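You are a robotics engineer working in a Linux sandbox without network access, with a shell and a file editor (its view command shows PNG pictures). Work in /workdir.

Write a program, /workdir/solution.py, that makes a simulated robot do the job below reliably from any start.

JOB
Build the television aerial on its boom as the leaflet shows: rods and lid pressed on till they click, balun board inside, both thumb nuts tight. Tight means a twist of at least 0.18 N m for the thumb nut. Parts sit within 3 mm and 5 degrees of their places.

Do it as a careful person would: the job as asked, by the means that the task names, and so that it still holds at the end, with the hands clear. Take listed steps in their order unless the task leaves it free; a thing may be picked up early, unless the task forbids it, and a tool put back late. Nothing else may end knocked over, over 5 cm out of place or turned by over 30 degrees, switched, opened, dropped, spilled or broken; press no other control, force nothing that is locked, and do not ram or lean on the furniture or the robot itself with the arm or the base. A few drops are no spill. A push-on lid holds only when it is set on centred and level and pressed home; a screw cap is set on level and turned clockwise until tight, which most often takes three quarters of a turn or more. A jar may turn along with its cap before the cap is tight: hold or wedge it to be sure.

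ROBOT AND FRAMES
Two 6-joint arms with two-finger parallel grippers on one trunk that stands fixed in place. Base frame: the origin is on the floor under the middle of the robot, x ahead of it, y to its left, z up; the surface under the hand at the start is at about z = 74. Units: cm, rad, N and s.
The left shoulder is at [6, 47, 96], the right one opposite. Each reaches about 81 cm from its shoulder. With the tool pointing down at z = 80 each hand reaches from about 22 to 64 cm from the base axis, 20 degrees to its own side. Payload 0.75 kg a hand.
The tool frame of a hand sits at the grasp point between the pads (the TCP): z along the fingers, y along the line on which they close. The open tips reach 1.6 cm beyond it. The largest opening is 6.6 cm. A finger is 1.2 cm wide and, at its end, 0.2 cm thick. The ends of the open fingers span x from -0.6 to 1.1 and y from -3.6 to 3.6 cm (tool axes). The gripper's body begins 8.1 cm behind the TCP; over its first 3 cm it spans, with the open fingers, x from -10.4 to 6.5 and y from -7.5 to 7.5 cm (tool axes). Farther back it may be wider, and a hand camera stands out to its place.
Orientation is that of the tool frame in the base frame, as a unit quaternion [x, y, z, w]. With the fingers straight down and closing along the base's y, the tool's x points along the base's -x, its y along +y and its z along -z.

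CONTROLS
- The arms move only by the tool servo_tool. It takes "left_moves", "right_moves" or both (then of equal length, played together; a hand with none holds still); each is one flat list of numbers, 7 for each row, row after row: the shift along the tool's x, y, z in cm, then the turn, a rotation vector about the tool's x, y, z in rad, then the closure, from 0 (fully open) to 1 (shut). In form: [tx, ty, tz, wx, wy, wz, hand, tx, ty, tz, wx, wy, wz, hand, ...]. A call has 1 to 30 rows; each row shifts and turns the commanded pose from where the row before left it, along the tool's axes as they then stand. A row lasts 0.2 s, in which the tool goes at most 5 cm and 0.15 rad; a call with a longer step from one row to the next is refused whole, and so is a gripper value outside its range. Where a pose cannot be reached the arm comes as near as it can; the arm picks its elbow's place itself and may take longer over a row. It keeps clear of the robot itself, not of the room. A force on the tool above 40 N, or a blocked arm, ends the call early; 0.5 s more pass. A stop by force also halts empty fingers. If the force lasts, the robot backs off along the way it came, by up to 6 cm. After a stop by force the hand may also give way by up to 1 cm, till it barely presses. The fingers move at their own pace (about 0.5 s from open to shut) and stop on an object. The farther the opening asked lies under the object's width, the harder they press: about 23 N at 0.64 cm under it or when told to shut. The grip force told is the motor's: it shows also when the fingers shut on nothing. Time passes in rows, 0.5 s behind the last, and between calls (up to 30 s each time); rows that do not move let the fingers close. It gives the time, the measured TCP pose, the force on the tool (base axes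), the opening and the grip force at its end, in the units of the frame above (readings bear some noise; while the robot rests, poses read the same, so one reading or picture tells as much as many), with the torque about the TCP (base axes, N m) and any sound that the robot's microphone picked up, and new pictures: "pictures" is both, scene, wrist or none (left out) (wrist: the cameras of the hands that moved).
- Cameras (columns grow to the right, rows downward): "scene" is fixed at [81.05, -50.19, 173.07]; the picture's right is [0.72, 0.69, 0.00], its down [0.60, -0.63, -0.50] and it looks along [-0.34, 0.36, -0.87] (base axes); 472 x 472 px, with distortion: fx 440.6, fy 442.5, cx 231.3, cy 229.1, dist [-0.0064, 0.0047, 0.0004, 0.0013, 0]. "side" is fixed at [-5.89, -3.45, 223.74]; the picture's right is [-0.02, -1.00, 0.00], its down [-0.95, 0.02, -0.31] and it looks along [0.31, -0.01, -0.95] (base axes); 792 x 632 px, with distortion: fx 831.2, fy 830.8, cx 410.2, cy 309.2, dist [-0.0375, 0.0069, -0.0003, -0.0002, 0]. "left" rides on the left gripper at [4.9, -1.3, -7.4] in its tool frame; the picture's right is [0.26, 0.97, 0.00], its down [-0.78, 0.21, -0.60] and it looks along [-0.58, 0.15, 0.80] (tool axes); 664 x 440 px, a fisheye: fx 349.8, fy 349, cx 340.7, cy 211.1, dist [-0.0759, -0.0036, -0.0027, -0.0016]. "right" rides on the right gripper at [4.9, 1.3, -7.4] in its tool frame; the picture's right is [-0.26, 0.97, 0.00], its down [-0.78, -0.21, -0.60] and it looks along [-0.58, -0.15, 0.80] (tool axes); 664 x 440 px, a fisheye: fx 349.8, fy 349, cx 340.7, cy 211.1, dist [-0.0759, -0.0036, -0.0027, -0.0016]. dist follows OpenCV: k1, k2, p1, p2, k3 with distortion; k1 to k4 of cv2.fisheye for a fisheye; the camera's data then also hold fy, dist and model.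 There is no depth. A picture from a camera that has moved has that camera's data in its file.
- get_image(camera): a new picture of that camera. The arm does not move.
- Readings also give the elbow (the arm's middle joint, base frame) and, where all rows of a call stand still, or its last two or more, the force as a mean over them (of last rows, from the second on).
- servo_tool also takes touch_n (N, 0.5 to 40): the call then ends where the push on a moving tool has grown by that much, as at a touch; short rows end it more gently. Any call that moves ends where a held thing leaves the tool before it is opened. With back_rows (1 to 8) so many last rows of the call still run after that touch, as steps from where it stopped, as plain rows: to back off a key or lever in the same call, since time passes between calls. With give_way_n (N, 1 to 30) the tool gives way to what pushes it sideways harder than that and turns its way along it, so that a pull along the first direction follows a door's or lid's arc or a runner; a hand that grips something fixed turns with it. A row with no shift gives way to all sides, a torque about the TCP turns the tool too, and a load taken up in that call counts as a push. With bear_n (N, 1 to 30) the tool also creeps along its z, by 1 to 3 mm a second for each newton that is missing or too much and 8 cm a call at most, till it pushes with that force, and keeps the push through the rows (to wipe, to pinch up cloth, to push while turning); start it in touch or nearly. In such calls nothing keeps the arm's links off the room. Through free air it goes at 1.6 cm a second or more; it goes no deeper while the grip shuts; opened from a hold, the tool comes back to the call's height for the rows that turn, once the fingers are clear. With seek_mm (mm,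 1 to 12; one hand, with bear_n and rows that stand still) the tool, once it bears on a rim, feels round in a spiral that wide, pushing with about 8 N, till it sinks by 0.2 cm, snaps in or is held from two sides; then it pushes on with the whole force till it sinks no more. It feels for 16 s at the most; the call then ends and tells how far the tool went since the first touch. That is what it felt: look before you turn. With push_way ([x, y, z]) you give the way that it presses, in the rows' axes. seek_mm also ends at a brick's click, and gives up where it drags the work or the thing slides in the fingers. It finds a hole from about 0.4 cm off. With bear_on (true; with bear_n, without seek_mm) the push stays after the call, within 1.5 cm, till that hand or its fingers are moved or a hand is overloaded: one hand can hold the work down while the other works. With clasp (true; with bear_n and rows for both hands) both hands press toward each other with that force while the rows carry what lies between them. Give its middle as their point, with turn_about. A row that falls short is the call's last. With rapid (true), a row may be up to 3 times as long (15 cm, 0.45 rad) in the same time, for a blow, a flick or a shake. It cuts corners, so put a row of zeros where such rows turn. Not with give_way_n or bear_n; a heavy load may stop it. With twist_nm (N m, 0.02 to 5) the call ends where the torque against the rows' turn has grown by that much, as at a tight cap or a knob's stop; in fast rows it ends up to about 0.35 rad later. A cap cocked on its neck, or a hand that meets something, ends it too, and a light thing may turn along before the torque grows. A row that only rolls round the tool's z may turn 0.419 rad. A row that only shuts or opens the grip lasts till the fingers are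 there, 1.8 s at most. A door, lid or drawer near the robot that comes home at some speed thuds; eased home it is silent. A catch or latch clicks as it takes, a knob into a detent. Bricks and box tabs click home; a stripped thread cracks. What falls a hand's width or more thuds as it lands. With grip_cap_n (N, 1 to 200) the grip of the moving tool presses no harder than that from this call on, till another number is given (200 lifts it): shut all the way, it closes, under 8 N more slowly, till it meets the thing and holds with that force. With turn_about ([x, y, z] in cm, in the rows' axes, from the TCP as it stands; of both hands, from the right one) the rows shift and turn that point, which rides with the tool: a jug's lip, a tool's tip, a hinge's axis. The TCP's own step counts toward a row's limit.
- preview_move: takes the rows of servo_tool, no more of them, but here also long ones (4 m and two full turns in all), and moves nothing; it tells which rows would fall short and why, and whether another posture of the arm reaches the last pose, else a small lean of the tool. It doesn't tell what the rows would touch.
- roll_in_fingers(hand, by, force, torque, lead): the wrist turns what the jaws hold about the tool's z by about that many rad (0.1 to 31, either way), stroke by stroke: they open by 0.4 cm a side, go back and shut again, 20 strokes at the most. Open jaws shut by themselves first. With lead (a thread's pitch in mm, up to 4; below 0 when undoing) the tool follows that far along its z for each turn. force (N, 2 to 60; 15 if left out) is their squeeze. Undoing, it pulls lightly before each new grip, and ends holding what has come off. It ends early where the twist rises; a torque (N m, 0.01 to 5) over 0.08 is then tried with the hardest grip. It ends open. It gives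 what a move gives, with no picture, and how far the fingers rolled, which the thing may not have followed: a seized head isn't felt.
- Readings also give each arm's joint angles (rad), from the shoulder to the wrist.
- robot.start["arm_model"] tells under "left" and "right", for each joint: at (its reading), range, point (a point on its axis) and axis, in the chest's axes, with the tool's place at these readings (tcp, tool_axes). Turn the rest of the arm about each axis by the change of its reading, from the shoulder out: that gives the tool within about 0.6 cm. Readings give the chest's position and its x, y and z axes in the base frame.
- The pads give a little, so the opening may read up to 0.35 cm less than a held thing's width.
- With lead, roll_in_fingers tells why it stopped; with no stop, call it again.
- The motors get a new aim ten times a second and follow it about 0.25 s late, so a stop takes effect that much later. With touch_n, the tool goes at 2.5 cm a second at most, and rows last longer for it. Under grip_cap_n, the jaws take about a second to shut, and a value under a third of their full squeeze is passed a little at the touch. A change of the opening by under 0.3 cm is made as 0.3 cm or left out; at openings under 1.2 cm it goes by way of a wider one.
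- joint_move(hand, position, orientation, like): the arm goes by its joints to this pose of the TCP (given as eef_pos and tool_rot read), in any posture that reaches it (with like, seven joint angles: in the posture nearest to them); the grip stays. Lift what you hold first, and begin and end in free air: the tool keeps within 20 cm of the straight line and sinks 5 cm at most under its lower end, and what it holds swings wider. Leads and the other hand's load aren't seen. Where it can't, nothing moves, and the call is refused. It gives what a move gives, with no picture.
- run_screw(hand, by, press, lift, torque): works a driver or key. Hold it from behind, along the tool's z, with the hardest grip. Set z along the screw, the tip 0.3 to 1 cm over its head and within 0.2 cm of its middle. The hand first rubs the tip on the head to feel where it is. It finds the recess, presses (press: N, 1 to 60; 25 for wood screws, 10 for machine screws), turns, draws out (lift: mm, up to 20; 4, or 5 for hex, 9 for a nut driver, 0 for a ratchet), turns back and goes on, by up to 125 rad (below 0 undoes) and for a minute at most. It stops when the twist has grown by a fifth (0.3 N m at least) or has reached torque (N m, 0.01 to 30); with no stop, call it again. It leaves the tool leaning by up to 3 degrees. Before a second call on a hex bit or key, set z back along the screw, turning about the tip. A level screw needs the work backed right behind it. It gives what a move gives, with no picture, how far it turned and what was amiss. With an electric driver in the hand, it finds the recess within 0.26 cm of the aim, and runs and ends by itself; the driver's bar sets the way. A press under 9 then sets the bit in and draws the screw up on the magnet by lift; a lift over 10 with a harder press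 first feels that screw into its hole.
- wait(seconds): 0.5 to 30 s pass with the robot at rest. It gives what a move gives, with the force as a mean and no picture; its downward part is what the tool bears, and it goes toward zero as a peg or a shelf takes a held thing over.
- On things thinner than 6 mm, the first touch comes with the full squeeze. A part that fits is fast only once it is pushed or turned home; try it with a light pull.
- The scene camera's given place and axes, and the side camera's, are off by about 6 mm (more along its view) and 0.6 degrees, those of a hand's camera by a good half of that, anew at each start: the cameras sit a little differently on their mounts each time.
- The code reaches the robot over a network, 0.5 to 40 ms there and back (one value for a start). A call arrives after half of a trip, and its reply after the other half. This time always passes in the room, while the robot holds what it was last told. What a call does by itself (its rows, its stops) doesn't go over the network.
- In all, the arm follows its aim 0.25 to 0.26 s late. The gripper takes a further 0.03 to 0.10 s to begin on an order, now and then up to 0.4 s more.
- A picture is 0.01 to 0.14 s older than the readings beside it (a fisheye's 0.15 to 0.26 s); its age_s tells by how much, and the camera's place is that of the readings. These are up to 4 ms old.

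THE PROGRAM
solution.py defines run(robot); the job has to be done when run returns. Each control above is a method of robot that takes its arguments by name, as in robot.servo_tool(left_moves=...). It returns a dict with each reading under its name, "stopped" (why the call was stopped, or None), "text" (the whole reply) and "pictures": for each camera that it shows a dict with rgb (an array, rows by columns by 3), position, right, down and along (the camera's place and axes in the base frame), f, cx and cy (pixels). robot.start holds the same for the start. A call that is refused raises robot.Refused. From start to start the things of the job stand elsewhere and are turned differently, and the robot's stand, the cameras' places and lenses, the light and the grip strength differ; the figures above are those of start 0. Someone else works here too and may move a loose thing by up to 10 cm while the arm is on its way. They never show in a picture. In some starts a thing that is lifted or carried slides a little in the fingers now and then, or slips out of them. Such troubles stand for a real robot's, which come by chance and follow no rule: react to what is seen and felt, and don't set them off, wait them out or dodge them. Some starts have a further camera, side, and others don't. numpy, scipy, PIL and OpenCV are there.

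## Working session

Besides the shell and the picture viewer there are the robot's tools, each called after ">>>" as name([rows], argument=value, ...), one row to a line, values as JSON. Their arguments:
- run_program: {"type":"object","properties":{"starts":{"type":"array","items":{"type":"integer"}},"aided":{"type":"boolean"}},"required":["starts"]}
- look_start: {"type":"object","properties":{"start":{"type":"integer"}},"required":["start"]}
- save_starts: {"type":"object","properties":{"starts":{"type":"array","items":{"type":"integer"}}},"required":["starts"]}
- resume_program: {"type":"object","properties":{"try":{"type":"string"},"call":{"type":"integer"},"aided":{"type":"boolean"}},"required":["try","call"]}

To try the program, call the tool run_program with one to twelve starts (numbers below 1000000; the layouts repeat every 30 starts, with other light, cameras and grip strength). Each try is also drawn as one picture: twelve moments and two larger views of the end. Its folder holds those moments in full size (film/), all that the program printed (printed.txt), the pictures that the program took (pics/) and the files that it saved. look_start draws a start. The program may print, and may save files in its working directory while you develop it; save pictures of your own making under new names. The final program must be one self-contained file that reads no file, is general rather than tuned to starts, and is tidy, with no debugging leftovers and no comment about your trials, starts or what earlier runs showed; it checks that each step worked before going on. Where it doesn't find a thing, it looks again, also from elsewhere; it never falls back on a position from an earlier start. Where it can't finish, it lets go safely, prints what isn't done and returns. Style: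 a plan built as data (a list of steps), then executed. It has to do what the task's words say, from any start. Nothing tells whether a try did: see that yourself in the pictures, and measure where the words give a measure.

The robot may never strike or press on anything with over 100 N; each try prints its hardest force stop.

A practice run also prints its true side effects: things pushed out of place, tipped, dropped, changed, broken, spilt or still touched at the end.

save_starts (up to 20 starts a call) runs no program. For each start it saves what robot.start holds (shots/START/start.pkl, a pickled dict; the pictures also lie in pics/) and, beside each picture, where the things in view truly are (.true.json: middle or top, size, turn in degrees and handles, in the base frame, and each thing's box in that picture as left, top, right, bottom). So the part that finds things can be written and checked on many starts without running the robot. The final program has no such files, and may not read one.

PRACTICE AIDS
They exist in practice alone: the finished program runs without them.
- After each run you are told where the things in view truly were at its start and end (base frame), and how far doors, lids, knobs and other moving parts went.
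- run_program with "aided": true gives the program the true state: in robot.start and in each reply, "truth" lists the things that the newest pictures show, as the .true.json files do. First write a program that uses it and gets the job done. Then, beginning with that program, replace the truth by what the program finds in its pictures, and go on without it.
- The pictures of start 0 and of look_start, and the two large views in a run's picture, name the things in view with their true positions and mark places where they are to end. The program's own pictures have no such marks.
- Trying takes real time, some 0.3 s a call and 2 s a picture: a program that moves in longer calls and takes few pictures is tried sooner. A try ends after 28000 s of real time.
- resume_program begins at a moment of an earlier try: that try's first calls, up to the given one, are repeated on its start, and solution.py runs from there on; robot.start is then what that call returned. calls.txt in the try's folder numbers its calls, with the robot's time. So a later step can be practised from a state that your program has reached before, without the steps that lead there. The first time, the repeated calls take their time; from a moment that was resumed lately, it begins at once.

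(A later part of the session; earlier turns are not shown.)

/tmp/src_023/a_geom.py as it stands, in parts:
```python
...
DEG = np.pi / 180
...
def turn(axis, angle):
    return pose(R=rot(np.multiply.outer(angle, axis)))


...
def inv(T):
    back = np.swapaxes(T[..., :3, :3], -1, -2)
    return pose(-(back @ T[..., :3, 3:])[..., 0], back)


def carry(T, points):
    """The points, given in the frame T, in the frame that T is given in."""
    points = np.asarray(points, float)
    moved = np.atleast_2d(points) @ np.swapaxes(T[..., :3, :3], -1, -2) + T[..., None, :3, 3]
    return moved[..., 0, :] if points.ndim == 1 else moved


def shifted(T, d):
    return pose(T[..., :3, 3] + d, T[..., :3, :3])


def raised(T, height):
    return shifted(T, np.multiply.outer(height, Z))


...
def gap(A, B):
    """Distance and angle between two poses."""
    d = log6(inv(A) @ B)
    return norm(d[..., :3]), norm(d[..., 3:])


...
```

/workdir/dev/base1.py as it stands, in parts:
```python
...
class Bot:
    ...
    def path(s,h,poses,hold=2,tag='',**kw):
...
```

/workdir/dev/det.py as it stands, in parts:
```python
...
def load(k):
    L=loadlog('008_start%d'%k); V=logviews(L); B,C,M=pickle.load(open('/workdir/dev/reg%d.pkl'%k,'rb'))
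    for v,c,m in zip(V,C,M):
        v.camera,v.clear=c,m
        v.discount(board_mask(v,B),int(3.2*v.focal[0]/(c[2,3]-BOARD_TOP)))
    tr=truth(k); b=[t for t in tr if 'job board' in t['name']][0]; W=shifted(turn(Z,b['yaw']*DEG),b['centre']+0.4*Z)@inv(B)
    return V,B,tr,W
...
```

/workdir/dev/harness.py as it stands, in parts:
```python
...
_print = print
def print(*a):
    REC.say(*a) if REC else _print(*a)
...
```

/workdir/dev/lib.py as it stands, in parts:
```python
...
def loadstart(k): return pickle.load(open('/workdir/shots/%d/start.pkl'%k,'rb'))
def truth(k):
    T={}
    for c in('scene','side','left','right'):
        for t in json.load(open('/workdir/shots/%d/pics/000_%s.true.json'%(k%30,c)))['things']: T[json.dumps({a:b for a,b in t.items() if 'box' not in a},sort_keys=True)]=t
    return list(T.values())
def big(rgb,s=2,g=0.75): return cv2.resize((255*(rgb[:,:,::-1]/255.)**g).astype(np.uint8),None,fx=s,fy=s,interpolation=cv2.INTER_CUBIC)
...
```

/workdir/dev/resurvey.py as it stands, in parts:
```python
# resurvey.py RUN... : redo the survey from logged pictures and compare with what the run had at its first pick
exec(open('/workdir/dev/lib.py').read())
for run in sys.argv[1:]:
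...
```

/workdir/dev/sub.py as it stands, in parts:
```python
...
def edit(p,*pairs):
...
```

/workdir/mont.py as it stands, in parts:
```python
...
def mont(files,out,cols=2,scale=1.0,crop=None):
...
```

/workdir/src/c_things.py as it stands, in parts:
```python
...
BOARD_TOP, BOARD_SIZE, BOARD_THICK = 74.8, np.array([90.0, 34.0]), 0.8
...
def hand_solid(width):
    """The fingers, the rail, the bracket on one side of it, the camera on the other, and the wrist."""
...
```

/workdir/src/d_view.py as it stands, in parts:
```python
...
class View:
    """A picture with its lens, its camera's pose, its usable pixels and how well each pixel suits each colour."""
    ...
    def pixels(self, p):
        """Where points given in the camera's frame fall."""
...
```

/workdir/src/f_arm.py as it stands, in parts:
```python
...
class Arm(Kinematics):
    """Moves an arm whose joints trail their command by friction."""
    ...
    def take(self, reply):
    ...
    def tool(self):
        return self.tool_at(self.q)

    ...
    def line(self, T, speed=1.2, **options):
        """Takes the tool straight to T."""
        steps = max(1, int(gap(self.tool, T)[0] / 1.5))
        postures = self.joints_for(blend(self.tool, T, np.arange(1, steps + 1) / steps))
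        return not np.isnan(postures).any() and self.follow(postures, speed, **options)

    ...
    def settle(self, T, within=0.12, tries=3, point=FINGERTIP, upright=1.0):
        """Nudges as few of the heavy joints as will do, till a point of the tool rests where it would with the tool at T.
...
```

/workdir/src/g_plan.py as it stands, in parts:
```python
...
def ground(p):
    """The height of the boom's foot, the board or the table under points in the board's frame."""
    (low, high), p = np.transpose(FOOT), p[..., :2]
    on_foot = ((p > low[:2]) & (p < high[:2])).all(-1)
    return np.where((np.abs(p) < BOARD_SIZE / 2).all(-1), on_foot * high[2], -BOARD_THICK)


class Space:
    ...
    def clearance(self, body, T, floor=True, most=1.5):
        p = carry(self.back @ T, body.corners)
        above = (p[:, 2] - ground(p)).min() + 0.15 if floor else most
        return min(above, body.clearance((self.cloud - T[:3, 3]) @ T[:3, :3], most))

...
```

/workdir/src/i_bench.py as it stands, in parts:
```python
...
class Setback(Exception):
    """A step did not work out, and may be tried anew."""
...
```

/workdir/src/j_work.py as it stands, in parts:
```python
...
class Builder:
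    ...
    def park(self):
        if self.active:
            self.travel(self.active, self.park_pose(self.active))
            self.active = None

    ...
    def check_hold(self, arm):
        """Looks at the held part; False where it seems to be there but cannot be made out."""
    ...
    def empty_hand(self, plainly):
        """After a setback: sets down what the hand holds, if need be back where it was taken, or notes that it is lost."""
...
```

View /workdir/runs/028_start84/film.png

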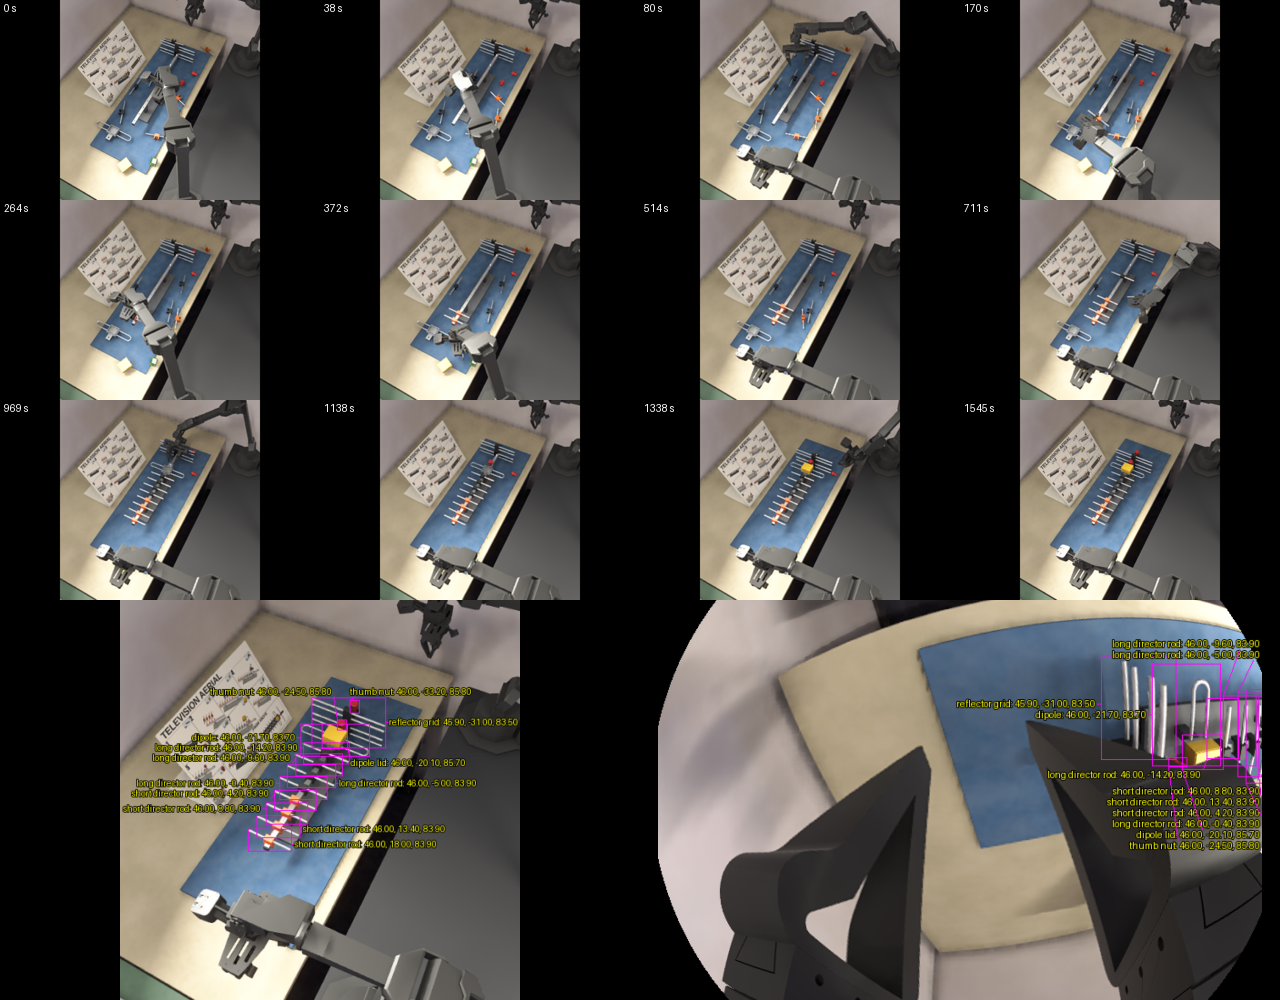

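```bash
cd /workdir && export OMP_NUM_THREADS=1 && cat mont.py | head -30; ls shots/*/pics/000_side.png | wc -l; cat dev/lib.py; python3 - <<'E'
import json,glob
for k in range(30):
    t=json.load(open('shots/%d/pics/000_scene.true.json'%k))
    t=t if isinstance(t,list) else t.get('things',t)
    names=[(x['name'],x.get('centre') or x.get('top')) for x in t if not any(w in x['name'] for w in ('rod','nut','dipole','balun','reflector','boom'))]
    print(k,names)
E
```

```text
import sys,cv2,numpy as np
def mont(files,out,cols=2,scale=1.0,crop=None):
    ims=[]
    for f in files:
        im=cv2.imread(f) if isinstance(f,str) else f
        if crop: im=im[crop[1]:crop[3],crop[0]:crop[2]]
        if scale!=1: im=cv2.resize(im,None,fx=scale,fy=scale,interpolation=cv2.INTER_CUBIC if scale>1 else cv2.INTER_AREA)
        im=im.copy()
        if isinstance(f,str): cv2.putText(im,f.split('/')[-1][:-4],(3,14),0,0.5,(0,255,0),1)
        ims.append(im)
    h=max(i.shape[0] for i in ims); w=max(i.shape[1] for i in ims)
    rows=-(-len(ims)//cols); M=np.zeros((rows*h,cols*w,3),np.uint8)
    for k,i in enumerate(ims): M[k//cols*h:k//cols*h+i.shape[0],k%cols*w:k%cols*w+i.shape[1]]=i
    cv2.imwrite(out,M)
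if __name__=='__main__':
    import argparse
    a=argparse.ArgumentParser(); a.add_argument('f',nargs='+'); a.add_argument('-c',type=int,default=2); a.add_argument('-s',type=float,default=1); a.add_argument('-o',default='/workdir/pics/m.png'); a.add_argument('--crop',type=int,nargs=4)
    a=a.parse_args(); mont(a.f,a.o,a.c,a.s,a.crop)
30
import sys,glob,json; sys.path.append('/workdir')
for _f in sorted(glob.glob(__import__('os').environ.get('SRC','/workdir/src')+'/*.py'))+['/workdir/dev/harness.py']: exec(compile(open(_f).read(),_f,'exec'))
from mont import mont
def loadlog(run):
    L=pickle.load(open((glob.glob('/workdir/runs/%s/log.pkl'%run) or glob.glob('/workdir/runs/%s*/log.pkl'%run))[0],'rb'))
    for e in L:
        for p in (e['r'].get('pictures') or {}).values():
            if p['rgb'].ndim<3: p['rgb']=cv2.imdecode(p['rgb'],1)
    return L
def loadstart(k): return pickle.load(open('/workdir/shots/%d/start.pkl'%k,'rb'))
def truth(k):
    T={}
    for c in('scene','side','left','right'):
        for t in json.load(open('/workdir/shots/%d/pics/000_%s.true.json'%(k%30,c)))['things']: T[json.dumps({a:b for a,b in t.items() if 'box' not in a},sort_keys=True)]=t
    return list(T.values())
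def big(rgb,s=2,g=0.75): return cv2.resize((255*(rgb[:,:,::-1]/255.)**g).astype(np.uint8),None,fx=s,fy=s,interpolation=cv2.INTER_CUBIC)
def dots(im,uv,s,col=(0,255,0),r=6):
    for u in (np.asarray(uv)+0.5)*s-0.5:
        if np.abs(u).max()<5000: cv2.circle(im,(int(round(u[0]*8)),int(round(u[1]*8))),r,col,-1,cv2.LINE_AA,3)
    return im
def commands(L):
    """per entry: side, q before, q after, command before, command after, rows"""
    K={s:Kinematics(L[0]['r'],s) for s in('left','right')}; C={s:K[s].read_pose(L[0]['r']) for s in K}; Q={s:K[s].inverse(C[s]) for s in K}; out=[]
    for i,e in enumerate(L):
        for s in K:
            c0=K[s].inverse(C[s]); n=0
            if e['call']=='joint_move' and e['args']['hand']==s: C[s]=pose(e['args']['position'],Rotation.from_quat(e['args']['orientation']).as_matrix()); n=-1
            elif s+'_moves' in e['args']:
                for r in np.reshape(e['args'][s+'_moves'],(-1,7)): C[s]=C[s]@exp6(r[:6]); n+=1
            if n:
                q=K[s].inverse(K[s].read_pose(e['r'])); out.append(dict(i=i,side=s,q0=Q[s],q=q,c0=c0,c=K[s].inverse(C[s]),n=n,F=e['r'][s+'_ft_force'],M=e['r'][s+'_wrist_torque'],K=K[s])); Q[s]=q
    return out
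def logviews(L):
    out=[]
    for p,e in zip(L,L[1:]):
        for n in e['notes']:
            if 'view' in n:
                s=n['view']; v=View(e['r']['pictures'][s]); v.side=s; v.width=p['r'][s+'_width']; v.reply=p['r']; v.wild=n.get('wild'); out.append(v)
    return out
def overlay(v,things,s=1.0,g=0.7,col=(0,255,0),im=None,camera=None):
    if im is None: im=big(v.rgb,s,g)
    cam=Belief(v.camera if camera is None else camera); S=[Sight(v,cam,sh,Belief(T)) for sh,T in things]
    for x in S: dots(im,edge_points(x,S)[3],s,col)
    return im
def shown(e,s=1.0,g=0.75,crop=None,things=True):
    """overlay of what the program believed in a logged picture"""
    N={}
    for n in e['notes']: N.update(n)
    side=N.get('view') or list(e['r']['pictures'])[0]; v=View(e['r']['pictures'][side]); im=big(v.rgb,s,g)
    if 'camera' in N and things:
        th=[(BOARD,N['board']),(BOOM,N['board'])]+[(KIND[k].shape,T) for k,T in N['things'] if not('hold' in N and norm(T[:3,3]-N['camera'][:3,3])<14 and k==N['hold'][0] and T[2,3]>76.3)]
        overlay(v,th,s,im=im,camera=N['camera'])
        if 'part' in N: overlay(v,[(KIND[N['part'][0]].shape,N['part'][1])],s,col=(0,255,255),im=im,camera=N['camera'])
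        if 'hold' in N: overlay(v,[(KIND[N['hold'][0]].shape,N['hold'][1])],s,col=(255,0,255),im=im,camera=N['seat'])
    if crop: im=im[int(crop[1]*s):int(crop[3]*s),int(crop[0]*s):int(crop[2]*s)]
    return im
0 [('blue job board', [46.0, -2.5, 74.4])]
1 [('blue job board', [46.0, 2.5, 74.4])]
2 [('blue job board', [46.0, 2.5, 74.4])]
3 [('blue job board', [46.0, -12.5, 74.4])]
4 [('blue job board', [46.0, -7.5, 74.4])]
5 [('blue job board', [46.0, -7.5, 74.4])]
6 [('blue job board', [51.0, -2.5, 74.4])]
7 [('blue job board', [51.0, -7.5, 74.4])]
8 [('blue job board', [46.0, -2.5, 74.4])]
9 [('blue job board', [46.0, 2.5, 74.4])]
10 [('blue job board', [46.0, 2.5, 74.4])]
11 [('blue job board', [46.0, 2.5, 74.4])]
12 [('blue job board', [46.0, 2.5, 74.4])]
13 [('blue job board', [46.0, -7.5, 74.4])]
14 [('blue job board', [46.0, 2.5, 74.4])]
15 [('blue job board', [46.0, 2.5, 74.4])]
16 [('blue job board', [46.0, 2.5, 74.4])]
17 [('blue job board', [46.0, -2.5, 74.4])]
18 [('blue job board', [46.0, -7.5, 74.4])]
19 [('blue job board', [46.0, -12.5, 74.4])]
20 [('blue job board', [46.0, 2.5, 74.4])]
21 [('blue job board', [46.0, -2.5, 74.4])]
22 [('blue job board', [46.0, -7.5, 74.4])]
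23 [('blue job board', [46.0, 2.5, 74.4])]
24 [('blue job board', [46.0, -7.5, 74.4])]
25 [('blue job board', [46.0, -7.5, 74.4])]
26 [('blue job board', [46.0, -7.5, 74.4])]
27 [('blue job board', [46.0, -7.5, 74.4])]
28 [('blue job board', [46.0, 2.5, 74.4])]
29 [('blue job board', [46.0, 2.5, 74.4])]
```

```bash
cd /workdir && export OMP_NUM_THREADS=1 && python3 - <<'E'
import cv2,numpy as np
from mont import mont
ims=[]
for k in range(30):
    im=cv2.imread('shots/%d/pics/000_side.png'%k); im=cv2.resize(im,(300,240),interpolation=cv2.INTER_AREA); cv2.putText(im,str(k),(3,14),0,0.5,(0,255,0),1); ims.append(im)
mont(ims,'pics/m.png',5)
E
```

```text
(no output)
```

View /workdir/pics/m.png

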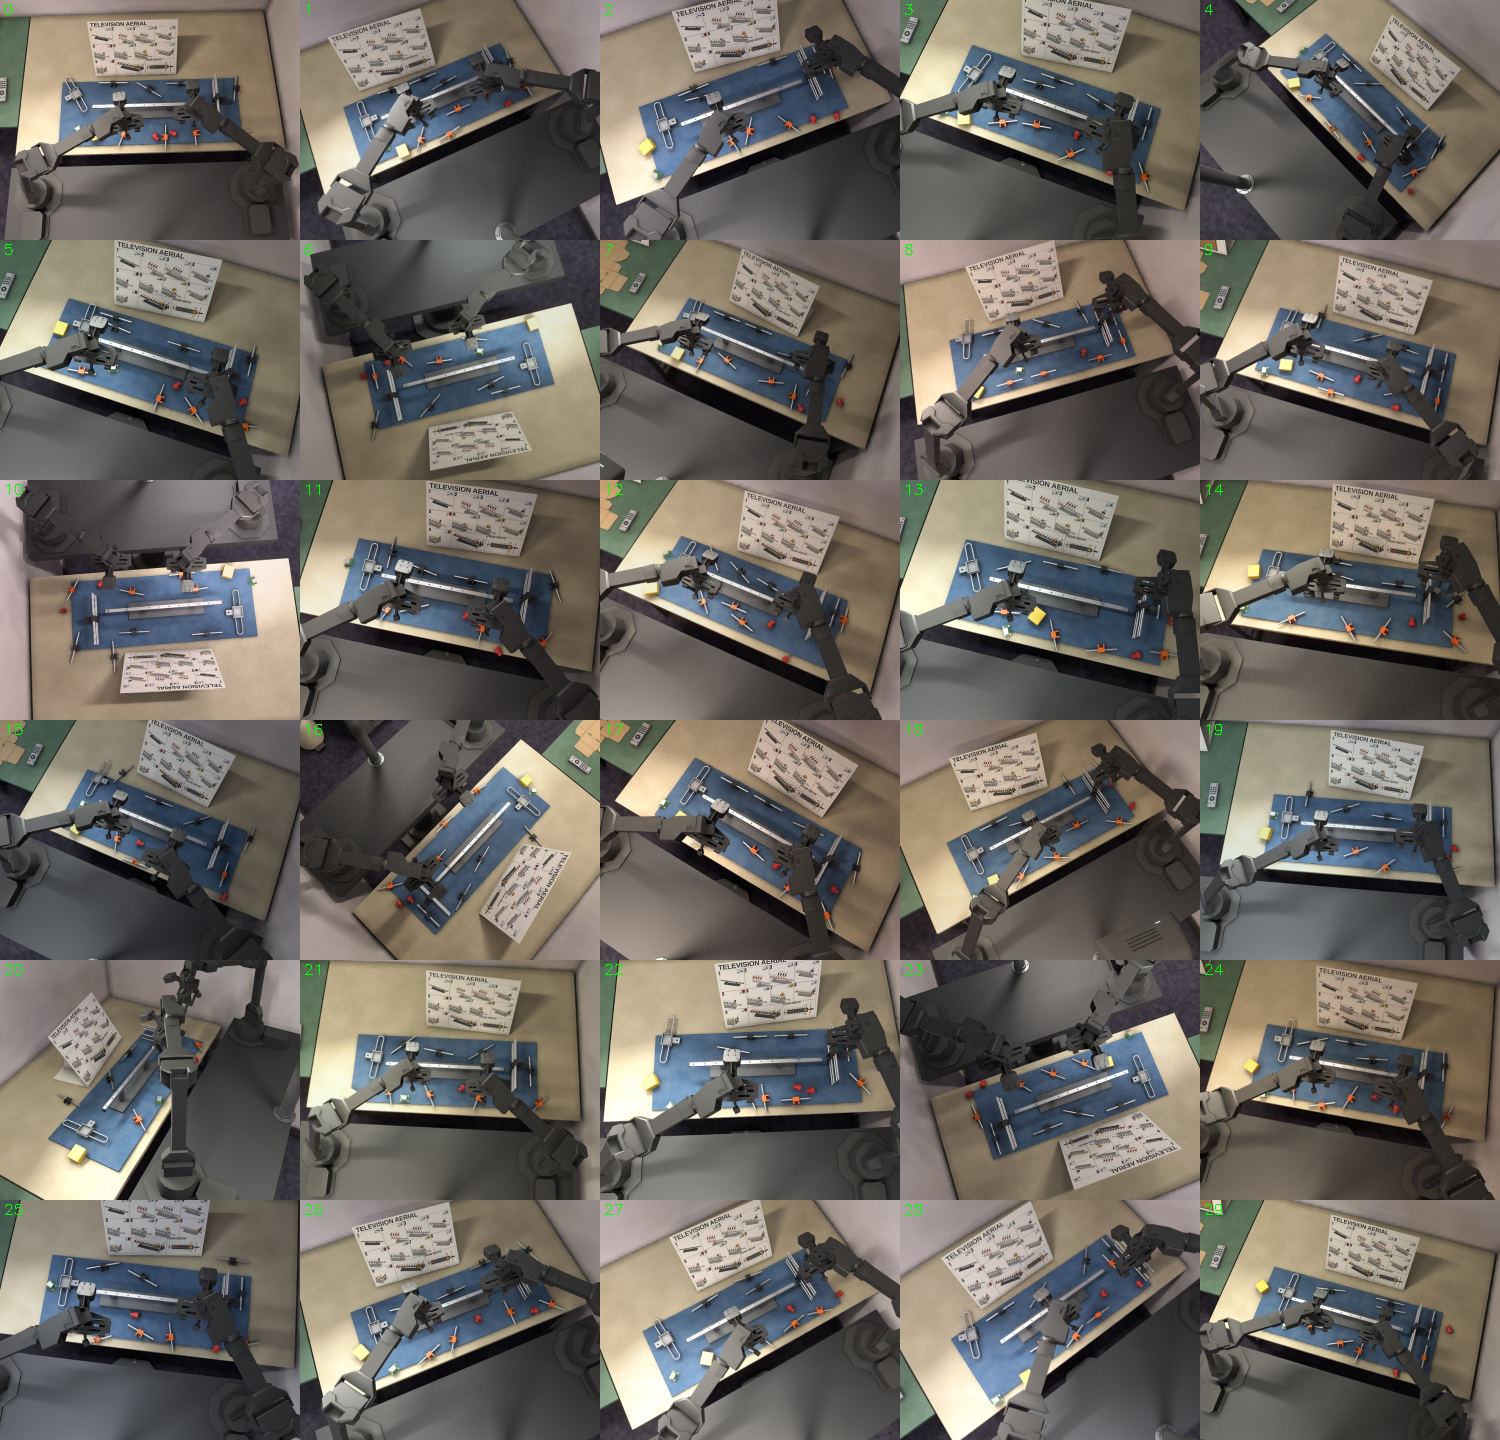

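```bash
cd /workdir && export OMP_NUM_THREADS=1 && cat > /tmp/b.py <<'E'
exec(open('/workdir/dev/lib.py').read())
ims=[]
for k in range(30):
    s=loadstart(k); b=[t for t in truth(k) if 'board' in t['name'] and 'job' in t['name']][0]['centre']
    B=shifted(turn(Z,-90*DEG),[b[0],b[1],74.0])
    v=View(s['pictures']['side'])
    x,y=np.meshgrid(np.arange(40,80,0.25),np.arange(65,-30,-0.25))
    p=carry(inv(v.camera)@B,np.stack([x.ravel(),y.ravel(),0*x.ravel()],1))
    uv=v.pixels(p).reshape(*x.shape,2).astype(np.float32)
    im=cv2.remap(big(v.rgb,1),uv[...,0],uv[...,1],cv2.INTER_LINEAR)
    for xx in (60,65,70): im[::6,int((xx-40)*4)]=(0,255,0)
    for yy in (50,55): im[int((65-yy)*4),::6]=(0,255,255)
    cv2.putText(im,str(k),(3,14),0,0.5,(0,255,0),1); ims.append(im)
mont(ims,'pics/m.png',10)
E
python3 /tmp/b.py
```

```text
(no output)
```

View /workdir/pics/m.png

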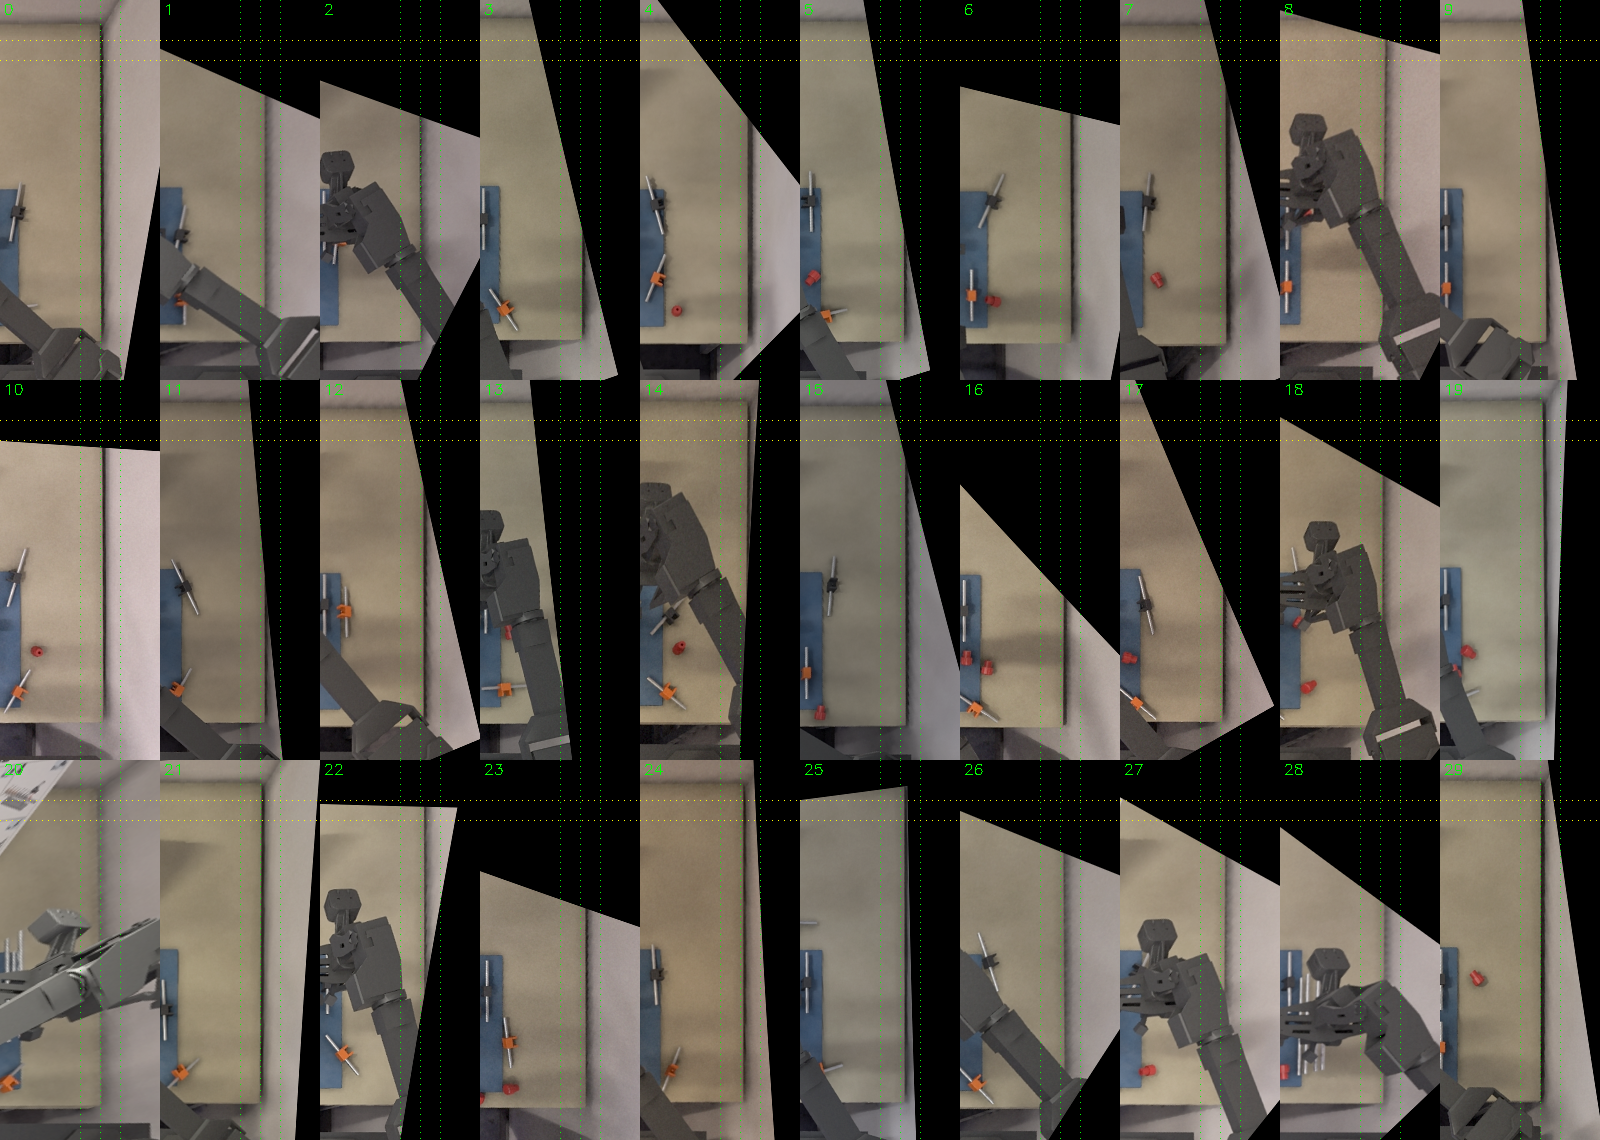

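```bash
cd /workdir && export OMP_NUM_THREADS=1 && cat > /tmp/c.py <<'E'
import pickle,glob,re,collections
C=collections.Counter(); ex={}
for f in sorted(glob.glob('runs/0[12]*_start*/log.pkl')):
    if int(f[5:8])<17: continue
    L=pickle.load(open(f,'rb'))
    for i,e in enumerate(L):
        for l in (e['r'].get('text') or '').split('\n'):
            k=re.sub(r'[-\d.]+','#',l)
            if re.match(r'(t:|left_|right_|chest|stops so far|(left|right) joints allow|truth)',l): continue
            k=k[:110]
            C[k]+=1; ex.setdefault(k,[]).append((f[5:-8],i,l[-30:]))
for k,n in C.most_common(): print(n,k, ex[k][:12] if 'lean' in k or n<4 else '')
E
python3 /tmp/c.py | cut -c1-1200
```

```text
594 hardest press of base, trunk or arm so far: # N 
276 heard: snap 
56 stopped in row # (right hand): the torque grew by the amount asked; the commanded pose is now the measured one 
19 the right forearm leant on something, up to # N [('020_start42', 204, 'leant on something, up to 12 N'), ('020_start42', 205, ' leant on something, up to 8 N'), ('020_start42', 206, 'leant on something, up to 10 N'), ('028_start84', 200, 'leant on something, up to 15 N'), ('028_start84', 201, ' leant on something, up to 5 N'), ('028_start84', 202, 'leant on something, up to 25 N'), ('028_start84', 203, ' leant on something, up to 7 N'), ('028_start84', 204, 'leant on something, up to 35 N'), ('028_start84', 205, 'leant on something, up to 10 N'), ('028_start84', 206, 'leant on something, up to 36 N'), ('028_start84', 207, 'leant on something, up to 11 N'), ('028_start84', 208, 'leant on something, up to 16 N')]
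11 stopped in row # (right hand): the held thing left the tool; the commanded pose is now the measured one 
7 stopped in row # (left hand): the held thing left the tool; the commanded pose is now the measured one 
4 heard: thud 
4 stopped in row # (right hand): the arm was blocked; the commanded pose is now the measured one 
4 stopped in row # (right hand): the arm was blocked (forearm on something outside); the commanded pose is now t 
2 heard: pop [('025_start30', 377, 'heard: pop'), ('026_start33', 13, 'heard: pop')]
1 stopped in row # (right hand): the force on the tool changed by as much as was asked; the commanded pose now l [('028_start82', 665, ', as far along as the tool got')]
```

```bash
cd /workdir && export OMP_NUM_THREADS=1 && cat > /tmp/d.py <<'E'
exec(open('/workdir/dev/lib.py').read())
for run,calls in (('028_start84',(200,202,204,206,208,210,212,214)),('020_start42',(203,204,205,206,207))):
    L=pickle.load(open('runs/%s/log.pkl'%run,'rb')); S=pickle.load(open('runs/%s/states.pkl'%run,'rb'))
    s=S[max(k for k in S if k<=calls[0])]
    a=Arm.__new__(Arm); a.__dict__.update(s['arms'][1]); a.popped=False
    for i in calls:
        a.take(L[i]['r']); T=a.tool; B=inv(s['board'])
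        _print(run,i,'wrist',carry(B,T[:3,3]-20*T[:3,2]),'hand max x %.1f'%carry(B@T,hand_solid(4.0).corners)[:,0].max(),'elbow',carry(B,np.array(L[i]['r']['right_elbow'])),[l for l in L[i]['r']['text'].split('\n') if 'leant' in l or 'hardest' in l])
E
python3 /tmp/d.py; sed -n 1,125p src/b_shape.py
```

```text
028_start84 200 wrist [ 65.37 -21.1   19.51] hand max x 70.5 elbow [ 52.7  -30.3   46.09] ['the right forearm leant on something, up to 15 N']
028_start84 202 wrist [ 65.38 -20.74  18.56] hand max x 70.5 elbow [ 53.2 -29.6  45.5] ['the right forearm leant on something, up to 25 N']
028_start84 204 wrist [ 65.39 -20.11  33.1 ] hand max x 70.5 elbow [ 44.82 -35.99  50.71] ['the right forearm leant on something, up to 35 N']
028_start84 206 wrist [ 65.41 -19.52  33.1 ] hand max x 70.5 elbow [ 45.   -35.68  50.59] ['the right forearm leant on something, up to 36 N', 'hardest press of base, trunk or arm so far: 32 N']
028_start84 208 wrist [ 65.46 -21.97  23.82] hand max x 70.6 elbow [ 49.87 -32.79  48.39] ['the right forearm leant on something, up to 16 N', 'hardest press of base, trunk or arm so far: 32 N']
028_start84 210 wrist [ 65.48 -21.56  22.6 ] hand max x 70.6 elbow [ 50.7  -31.99  47.71] ['the right forearm leant on something, up to 33 N', 'hardest press of base, trunk or arm so far: 32 N']
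028_start84 212 wrist [ 65.37 -20.98  34.  ] hand max x 70.5 elbow [ 44.09 -36.69  50.9 ] ['the right forearm leant on something, up to 38 N', 'hardest press of base, trunk or arm so far: 32 N']
028_start84 214 wrist [ 65.37 -20.12  33.92] hand max x 70.3 elbow [ 44.41 -36.31  50.81] ['the right forearm leant on something, up to 39 N', 'hardest press of base, trunk or arm so far: 34 N']
020_start42 203 wrist [ 50.59 -18.28  50.42] hand max x 58.2 elbow [ 50.51 -50.6   50.48] []
020_start42 204 wrist [64.97  8.06 17.08] hand max x 70.0 elbow [ 57.91 -16.3   36.  ] ['the right forearm leant on something, up to 12 N']
020_start42 205 wrist [64.97  8.07 17.  ] hand max x 70.0 elbow [ 57.91 -16.3   36.  ] ['the right forearm leant on something, up to 8 N']
020_start42 206 wrist [64.89  7.38 14.84] hand max x 69.9 elbow [ 58.09 -15.91  35.2 ] ['the right forearm leant on something, up to 10 N']
020_start42 207 wrist [64.83  7.21 14.68] hand max x 69.8 elbow [ 58.09 -15.91  35.2 ] []

# -------------------------------------------------------------------- shapes

COLOURS = ['blue', 'unblue', 'orange', 'red', 'yellow', 'green', 'metal', 'black', 'grey', 'hole', 'tin']
Piece = namedtuple('Piece', 'corners colour step hole')


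def solid(corners, colour, step=0.25, hole=False):
    return Piece(np.array(corners, float), colour, step, hole)


def box(x, y, z, colour, step=0.25):
    """Each side is a pair of limits, or a length centred on zero."""
    sides = [s if np.ndim(s) else (-s / 2, s / 2) for s in (x, y, z)]
    return solid(list(itertools.product(*sides)), colour, step)


def cylinder(a, b, radius, colour, step=0.4, sides=16, hole=False):
    axis = unit(np.subtract(b, a))
    T = frame(a, X if abs(axis[0]) < 0.9 else Y, axis)
    t = np.arange(sides) * 2 * np.pi / sides
    ring = radius * (np.outer(np.cos(t), T[:3, 0]) + np.outer(np.sin(t), T[:3, 1]))
    return solid(np.vstack([ring + a, ring + b]), colour, step, hole)


def bore(centre, radius, out=Z):
    """The mouth of a round hole, drawn as a dark disc on its face."""
    return cylinder(np.add(centre, -0.05 * out), np.add(centre, 0.01 * out), radius, 'hole', hole=True)


class Solid:
    """A union of convex pieces."""

    def __init__(self, pieces):
        self.pieces, self.hulls = pieces, [ConvexHull(piece.corners) for piece in pieces]
        planes = [h.equations[np.unique(h.equations.round(3) + 0.0, axis=0, return_index=True)[1]] for h in self.hulls]
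        self.planes, self.first = np.vstack(planes), np.cumsum([0] + [len(p) for p in planes[:-1]])
        self.corners = np.vstack([p.corners for p in pieces])
        self.low, self.high = self.corners.min(0), self.corners.max(0)
        self.centre = (self.low + self.high) / 2
        self.radius = norm(self.corners - self.centre).max()

    def cloud(self):
        """The corners, and points along the edges between them."""
        ends = np.vstack([p.corners[np.roll(h.simplices, k, 1)[:, :2]] for p, h in zip(self.pieces, self.hulls) for k in range(3)])
        points = np.vstack([self.corners, np.linspace(ends[:, 0], ends[:, 1], 9).reshape(-1, 3)])
        return points[np.unique((points / 1.2).round(), axis=0, return_index=True)[1]]

    def depths(self, points):
        """How far each point lies outside each piece (negative inside)."""
        return np.maximum.reduceat(points @ self.planes[:, :3].T + self.planes[:, 3], self.first, axis=1)

    def clearance(self, points, most=1.5):
        near = points[(np.abs(points - self.centre) < self.high - self.centre + most).all(1)]
        return self.depths(near).min(initial=most)

    def hides(self, eye, points, grow=0.0):
        """Which of the lines from the eye to the points pass through the solid."""
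        start = self.planes[:, :3] @ eye + self.planes[:, 3] - grow
        slope = (points - eye) @ self.planes[:, :3].T
        slope[np.abs(slope) < 1e-9] = 1e-9
        t = -start / slope
        enter = np.maximum.reduceat(np.where(slope < 0, t, 0.0), self.first, axis=1)
        leave = np.minimum.reduceat(np.where(slope > 0, t, 1.0), self.first, axis=1)
        return (np.maximum(enter, 0) < np.minimum(leave, 1)).any(1)


class Shape(Solid):
    """A solid with coloured points sampled on its edges and faces."""

    def __init__(self, pieces):
        super().__init__(pieces)
        edges, faces = [], []
        for k, (hull, piece) in enumerate(zip(self.hulls, pieces)):
            edges += self.edge_samples(hull, piece, k)
            faces += self.face_samples(hull, piece, k)
        self.colours = np.array([COLOURS.index(p.colour) for p in pieces])
        edges, faces = np.array(edges), np.array(faces)
        p, n1, n2, own = edges[:, :3], edges[:, 6:9], edges[:, 9:12], edges[:, 12].astype(int)
        disc = np.array([piece.hole for piece in pieces])[own]
        seam = (self.depths(p + 0.04 * n1 - 0.02 * n2).min(1) < 0) | (self.depths(p + 0.04 * n2 - 0.02 * n1).min(1) < 0)
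        edges = edges[np.where(disc, self.depths(p).min(1) > -0.01, ~seam)]
        faces = faces[self.depths(faces[:, :3] + 0.03 * faces[:, 3:6]).min(1) > 0]
        self.edge, self.tangent, self.side1, self.side2 = np.split(edges[:, :12], 4, axis=1)
        self.edge_colour = self.colours[edges[:, 12].astype(int)]
        self.spacing = edges[:, 13]
        self.sharp = (self.side1 * self.side2).sum(1) < 0.5
        self.face, self.normal = faces[:, :3], faces[:, 3:6]
        self.face_colour, self.area = self.colours[faces[:, 6].astype(int)], faces[:, 7]
        self.middle = self.area @ self.face / self.area.sum()
        points = np.vstack([self.corners, self.edge, self.face])
        self.cloud = points[np.unique((points / 0.4).round(), axis=0, return_index=True)[1]]

    @staticmethod
    def edge_samples(hull, piece, k):
        rows = []
        for f, (corners, neighbours) in enumerate(zip(hull.simplices, hull.neighbors)):
            for i, g in enumerate(neighbours):
                n1, n2 = hull.equations[[f, g], :3]
                if g > f and n1 @ n2 < 0.9999:
                    a, b = piece.corners[np.delete(corners, i)]
                    n = max(1, round(norm(b - a) / piece.step))
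                    rows += [np.r_[a + (b - a) * (j + 0.5) / n, unit(b - a), n1, n2, k, norm(b - a) / n]
                             for j in range(n)]
        return rows

    @staticmethod
    def face_samples(hull, piece, k):
        a, b, c = piece.corners[hull.simplices].transpose(1, 0, 2)
        area = np.cumsum(np.linalg.norm(np.cross(b - a, c - a), axis=1) / 2)
        i = np.arange(max(2, int(area[-1] / (1.5 * piece.step) ** 2))) + 0.5
        t = np.searchsorted(area, i / len(i) * area[-1])
        u, v = np.sqrt(i * 0.7549 % 1)[:, None], (i * 0.5698 % 1)[:, None]
        p = a[t] + u * (b[t] - a[t]) + u * v * (c[t] - b[t])
        return list(np.column_stack([p, hull.equations[t, :3], np.tile([k, area[-1] / len(t)], (len(t), 1))]))

    def outline(self, eye):
        """The edge points in sight from the eye, and which of them lie on a piece's rim."""
        look = eye - self.edge
        f1, f2 = (look * self.side1).sum(1) > 0, (look * self.side2).sum(1) > 0
        index = np.flatnonzero((f1 != f2) | (f1 & f2 & self.sharp))
        index = index[~self.hides(eye, self.edge[index] + 0.03 * unit(look[index]), -0.004)]
        return index, (f1 != f2)[index]
```

```bash
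cd /workdir && export OMP_NUM_THREADS=1 && cat dev/sub.py && cat /tmp/t3.py && cat dev/multi.py && cat src/k_run.py
```

```text
def sub(f,*pairs):
    f='/workdir/'+(f if '/' in f else 'src/'+f); s=open(f).read()
    for a,b in zip(pairs[::2],pairs[1::2]):
        assert a in s,(f,a); s=s.replace(a,b)
    open(f,'w').write(s)
def between(f,a,b,new):
    f='/workdir/'+(f if '/' in f else 'src/'+f); s=open(f).read(); i=s.index(a); j=s.index(b,i) if b else len(s)
    open(f,'w').write(s[:i]+new+s[j:])

def edit(p,*pairs):
    p=__import__('glob').glob('/workdir/src/%s_*.py'%p)[0] if len(p)==1 else p
    s=open(p).read()
    for a,b in pairs:
        if isinstance(a,tuple):
            i=s.index(a[0]); j=s.index(a[1],i) if a[1] else len(s); s=s[:i]+b+s[j:]
        else:
            assert s.count(a)==1,(p,a,s.count(a)); s=s.replace(a,b)
    open(p,'w').write(s)
__name__='x'; exec(open('/workdir/dev/replay.py').read())
ims=[]
for run,call in [a.split(':') for a in sys.argv[1:]]:
  for i,N,v,arm,bench,said in cases(run):
    if i==int(call):
        kind=KIND[N['part'][0]]; part=min(bench.loose(kind),key=lambda p:gap(p.T,N['part'][1])[0]); T0=part.T; ok=bench.place_exactly(part,v)
        for T in T0,N['part'][1],part.T:
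            B=inv(bench.board)@T; f=refine(kind,T,[v],bench.board,bench.things(part),jolt=NO_JOLT); _print(B[:3,3],B[2,:3],'sunk %.2f'%sunk(kind,B),np.round(f[1:],2))
        ims+=[overlay(v,[(kind.shape,T)],1.3,col=c) for T,c in((N['part'][1],(0,255,0)),(part.T,(0,255,255)))]
mont(ims,'/workdir/pics/m.png',2)
# multi.py RUN:call,call RUN:call ... [s=scale] [c=cols] [raw] [crop=x0,y0,x1,y1]
exec(open('/workdir/dev/lib.py').read())
O=dict(a.split('=') for a in sys.argv[1:] if '=' in a); ims=[]
for a in sys.argv[1:]:
    if ':' not in a: continue
    run,calls=a.split(':'); L=loadlog(run); off=int(O.get('off',0))
    for i in map(int,calls.split(',')):
        im=shown(L[i-off],float(O.get('s',1)),crop='crop' in O and list(map(int,O['crop'].split(','))),things='raw' not in sys.argv).copy(); cv2.putText(im,'%s %d'%(run,i),(5,20),0,0.5,(255,255,255),2); ims.append(im)
mont(ims,'/workdir/pics/m.png',int(O.get('c',2)))


PLAN = [
    Step('press on the four short rods', SHORT_ROD, [(x, 0, 7.4) for x in HOLES[:4]], Builder.press_on),
    Step('press on the four long rods', LONG_ROD, [(x, 0, 7.4) for x in HOLES[4:]], Builder.press_on),
    Step('set the dipole on its stud', DIPOLE, [(12.5, 0, 7.5)], Builder.rest_on),
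    Step("tighten the dipole's thumb nut", NUT, [(STUDS[0], 0, 9.3)], Builder.screw_on),
    Step('lay the balun board in', BALUN, [(12.5, 0, 9.25)], Builder.rest_on),
    Step('press on the lid', LID, [(12.5, 0, 9.6)], Builder.press_on),
    Step('set the reflector on its stud', REFLECTOR, [(21.4, 0, 3.4)], Builder.rest_on),
    Step("tighten the reflector's thumb nut", NUT, [(STUDS[1], 0, 9.3)], Builder.screw_on),
]


def run(robot):
    builder = Builder(robot, PLAN)
    builder.survey()
    while left := [step for step in PLAN if builder.open_seats(step)]:
        if not builder.complete(left[0]):
            print('Not done:', '; '.join(step.what for step in left))
            break
    builder.withdraw()
```

```bash
cd /workdir && export OMP_NUM_THREADS=1 && python3 - <<'E'
import sys; sys.path.append('dev')
from sub import edit
edit('g',("MARGINS = 3.8, 2.4, 1.2\n","MARGINS = 3.8, 2.4, 1.2\nTABLE_END = 66.0  # from the board's middle to the table's right end, which stands at a wall\n"),
 ('"""The room that the table, the board and the given things (shape, pose) leave."""','"""The room that the table, the wall, the board and the given things (shape, pose) leave."""'),
 ("        above = (p[:, 2] - ground(p)).min() + 0.15 if floor else most\n        return min(above, body.clearance(",
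  "        above = (p[:, 2] - ground(p)).min() + 0.15 if floor else most\n        return min(above, TABLE_END - p[:, 0].max(), body.clearance("))
edit('c',("[(-5.6, 0, 0.65), (5.3, 0, -3.8), (4.98, 0, 4.45)]","[Z, -X, (5.3, 0, -3.8), (4.98, 0, 4.45)]"))
edit('j',
 ("""        if not (arm.line(raised(T, 0.05)) and arm.settle(T, 0.15, 2)):
            raise Setback(f'could not set the {part.kind.name} down')
""","""        if not arm.line(raised(T, 0.05)):
            raise Setback(f'could not set the {part.kind.name} down')
        part.doubted = not arm.settle(T, 0.15, 2)
"""),
 (("    def empty_hand(self, plainly):","            self.check_hold(arm)\n            width"),
  '''    def empty_hand(self, failures):
        """After a setback: sets down what the hand holds, or notes that it is lost.

        Where that has failed before, the part goes back to where it was taken, or at last straight down."""
        arm, part = self.active, self.held
        if arm.width > 0.3 and failures < 2:
'''),
 ("""        if arm.width > 0.3 and gap(arm.tool, self.taken_at)[0] > 1:
""","""        if arm.width > 0.3 and failures > 3:
            arm.line(raised(arm.tool, BOARD_TOP + 1.5 - arm.tool[2, 3]), 0.5, touch_n=10)
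        elif arm.width > 0.3 and gap(arm.tool, self.taken_at)[0] > 1:
"""),
 ("""                    stuck += 1
                    self.empty_hand(plainly=stuck > 2)
""","""                    stuck += 1
                    self.empty_hand(stuck - 1)
"""),
 (("        for last_resort in (False, True):","                return self.park()"),
  """        for failures in (2, 4):
            try:
                if self.held:
                    self.empty_hand(failures)
"""))
E
tail -14 src/j_work.py; cat dev/resurvey.py; sed -n 1,40p dev/replay.py
```

```text
                print(f'{step.what}: {setback}')
                effort[left] += 1
        return not left

    def withdraw(self):
        """Lets go of whatever is held, and takes the hands clear."""
        for failures in (2, 4):
            try:
                if self.held:
                    self.empty_hand(failures)
                return self.park()
            except Setback as setback:
                print(f'withdrawing: {setback}')
        self.active.line(raised(self.active.tool, 12))
# resurvey.py RUN... : redo the survey from logged pictures and compare with what the run had at its first pick
exec(open('/workdir/dev/lib.py').read())
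for run in sys.argv[1:]:
    L=loadlog(run); t=time.time()
    class R: start=L[0]['r']
    arms={s:Arm(R,s) for s in('left','right')}; bench=Bench(R.start['pictures']['scene']); own={s:[] for s in arms}
    for i,e in enumerate(L[1:],1):
        for s,p in (e['r'].get('pictures') or {}).items():
            if s in arms:
                arms[s].take(e['r']); v=View(p); v.q,v.opening=arms[s].q,arms[s].width; own[s].append(v)
            else: bench=max(bench,Bench(p),key=lambda b:b.certainty)
        if any('stock' in n.get('say','') for n in e['notes']): break
    for s in arms: bench.calibrate(arms[s],own[s])
    t1=time.time(); hints=bench.take_stock(own['left']+own['right'],{k:sum(len(s.seats) for s in PLAN if s.kind is k) for k in KINDS})
    old=pickle.load(open(glob.glob('/workdir/runs/%s/states.pkl'%run)[0],'rb')); N=next(n for e in L[i:] for n in e['notes'] if 'things' in n); out=[]
    for p in bench.parts:
        Ts=[T for k,T in N['things'] if k==p.kind.name]; T=min(Ts or [np.eye(4)],key=lambda T:gap(T,p.T)[0]); c=pose(p.kind.shape.centre); d=gap(T@c,p.kind.twin(p.T,T)@c)
        if d[0]>.3 or d[1]>8*DEG: out.append('%s %.1f %.0f'%(p.kind.name,d[0],d[1]/DEG))
    _print(run,len(bench.parts),'was',len(N['things']),out,'%.0f + %.0f s'%(t1-t,time.time()-t1),__import__('resource').getrusage(0).ru_maxrss//1000,'MB',flush=True)
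# replay.py [hold|exact] RUN... : redo logged in-hand and lying fits with the present code
exec(open('/workdir/dev/lib.py').read())
def notes(e):
    N = {}
    for n in e['notes']: N.update(n)
    return N
def cases(run):
    L = loadlog(run); last = {}; board = None
    for i, e in enumerate(L):
        N = notes(e); P = e['r'].get('pictures') or {}
        if 'camera' in N: last[N['view']] = N
        if not ('hold0' in N or 'part' in N or 'far' in N): continue
        s = list(P)[0]; v = View(P[s]); v.opening = e['r'][s + '_width']
        class R: start = L[0]['r']
        arm = Arm(R, s); arm.take(e['r']); v.q = arm.q; arm.error[SEAT] = log6(inv(arm.mount) @ last[s]['seat'])
        bench = make_bench(last[s]['board'], last[s].get('leaflet')); bench.parts = [Part(KIND[k], T) for k, T in last[s]['things']]
        v.camera = N['camera'] if 'camera' in N else v.camera
        if 'hold0' not in N: Bench.mask_fingers(arm, v)
        v.discount(bench.board); arm.camera_at = lambda q, c=v.camera: c
        yield i, N, v, arm, bench, ' '.join(n['say'] for n in e['notes'] if 'say' in n)
if __name__ == '__main__':
    ims = []
    for run in sys.argv[2:]:
        n = 0; t = time.time()
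        for i, N, v, arm, bench, said in cases(run):
            if 'hold0' in N and sys.argv[1] == 'hold':
                kind = KIND[N['hold'][0]]; f = bench.find_hold(arm, v, kind, N['hold0']); n += 1
                d = None if f is None else log6(inv(pose(FINGERTIP)) @ f.T @ inv(N['hold'][1]) @ pose(FINGERTIP))
                if f is None or 'None' in said or norm(d[:3]) > .05 or norm(d[3:]) > 1.2 * DEG or merit(f) < 1.4:
                    print(run, i, kind.name, 'None' if f is None else mm(d) + ' sup %.2f fill %.2f' % (f.support, f.fill), '| was', said[-50:])
                    im = overlay(v, [(kind.shape, N['hold0'] if f is None else f.T)], 1, camera=arm.seat, col=(255, 0, 255))[:330, 100:580].copy(); cv2.putText(im, '%s %d' % (run, i), (5, 20), 0, .5, (255, 255, 255), 2); ims.append(im)
            if 'part' in N and sys.argv[1] == 'exact':
                kind = KIND[N['part'][0]]; part = min(bench.loose(kind), key=lambda p: gap(p.T, N['part'][1])[0]); ok = bench.place_exactly(part, v); n += 1
                d = log6(inv(N['part'][1]) @ part.T); f = refine(kind, part.T, [v], bench.board, bench.things(part))
                if not ok or 'False' in said or norm(d[:3]) > .1 or norm(d[3:]) > 2 * DEG and kind is not NUT or merit(f) < 1.35:
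                    print(run, i, kind.name, ok, mm(d), 'sup %.2f fill %.2f' % (f.support, f.fill), '| was', said[-70:])
                    im = overlay(v, [(kind.shape, part.T)], 1, col=(0, 255, 255))[:330, 100:580].copy(); cv2.putText(im, '%s %d' % (run, i), (5, 20), 0, .5, (255, 255, 255), 2); ims.append(im)
        print(run, n, 'cases %.0f s' % (time.time() - t))
    if ims: mont(ims[:16], '/workdir/pics/m.png', 4)
```

```bash
cd /workdir && export OMP_NUM_THREADS=1 && python3 dev/multi.py 028_start82:617,619,622,624,634,636,639,649 c=3 s=0.8
```

```text
(no output)
```

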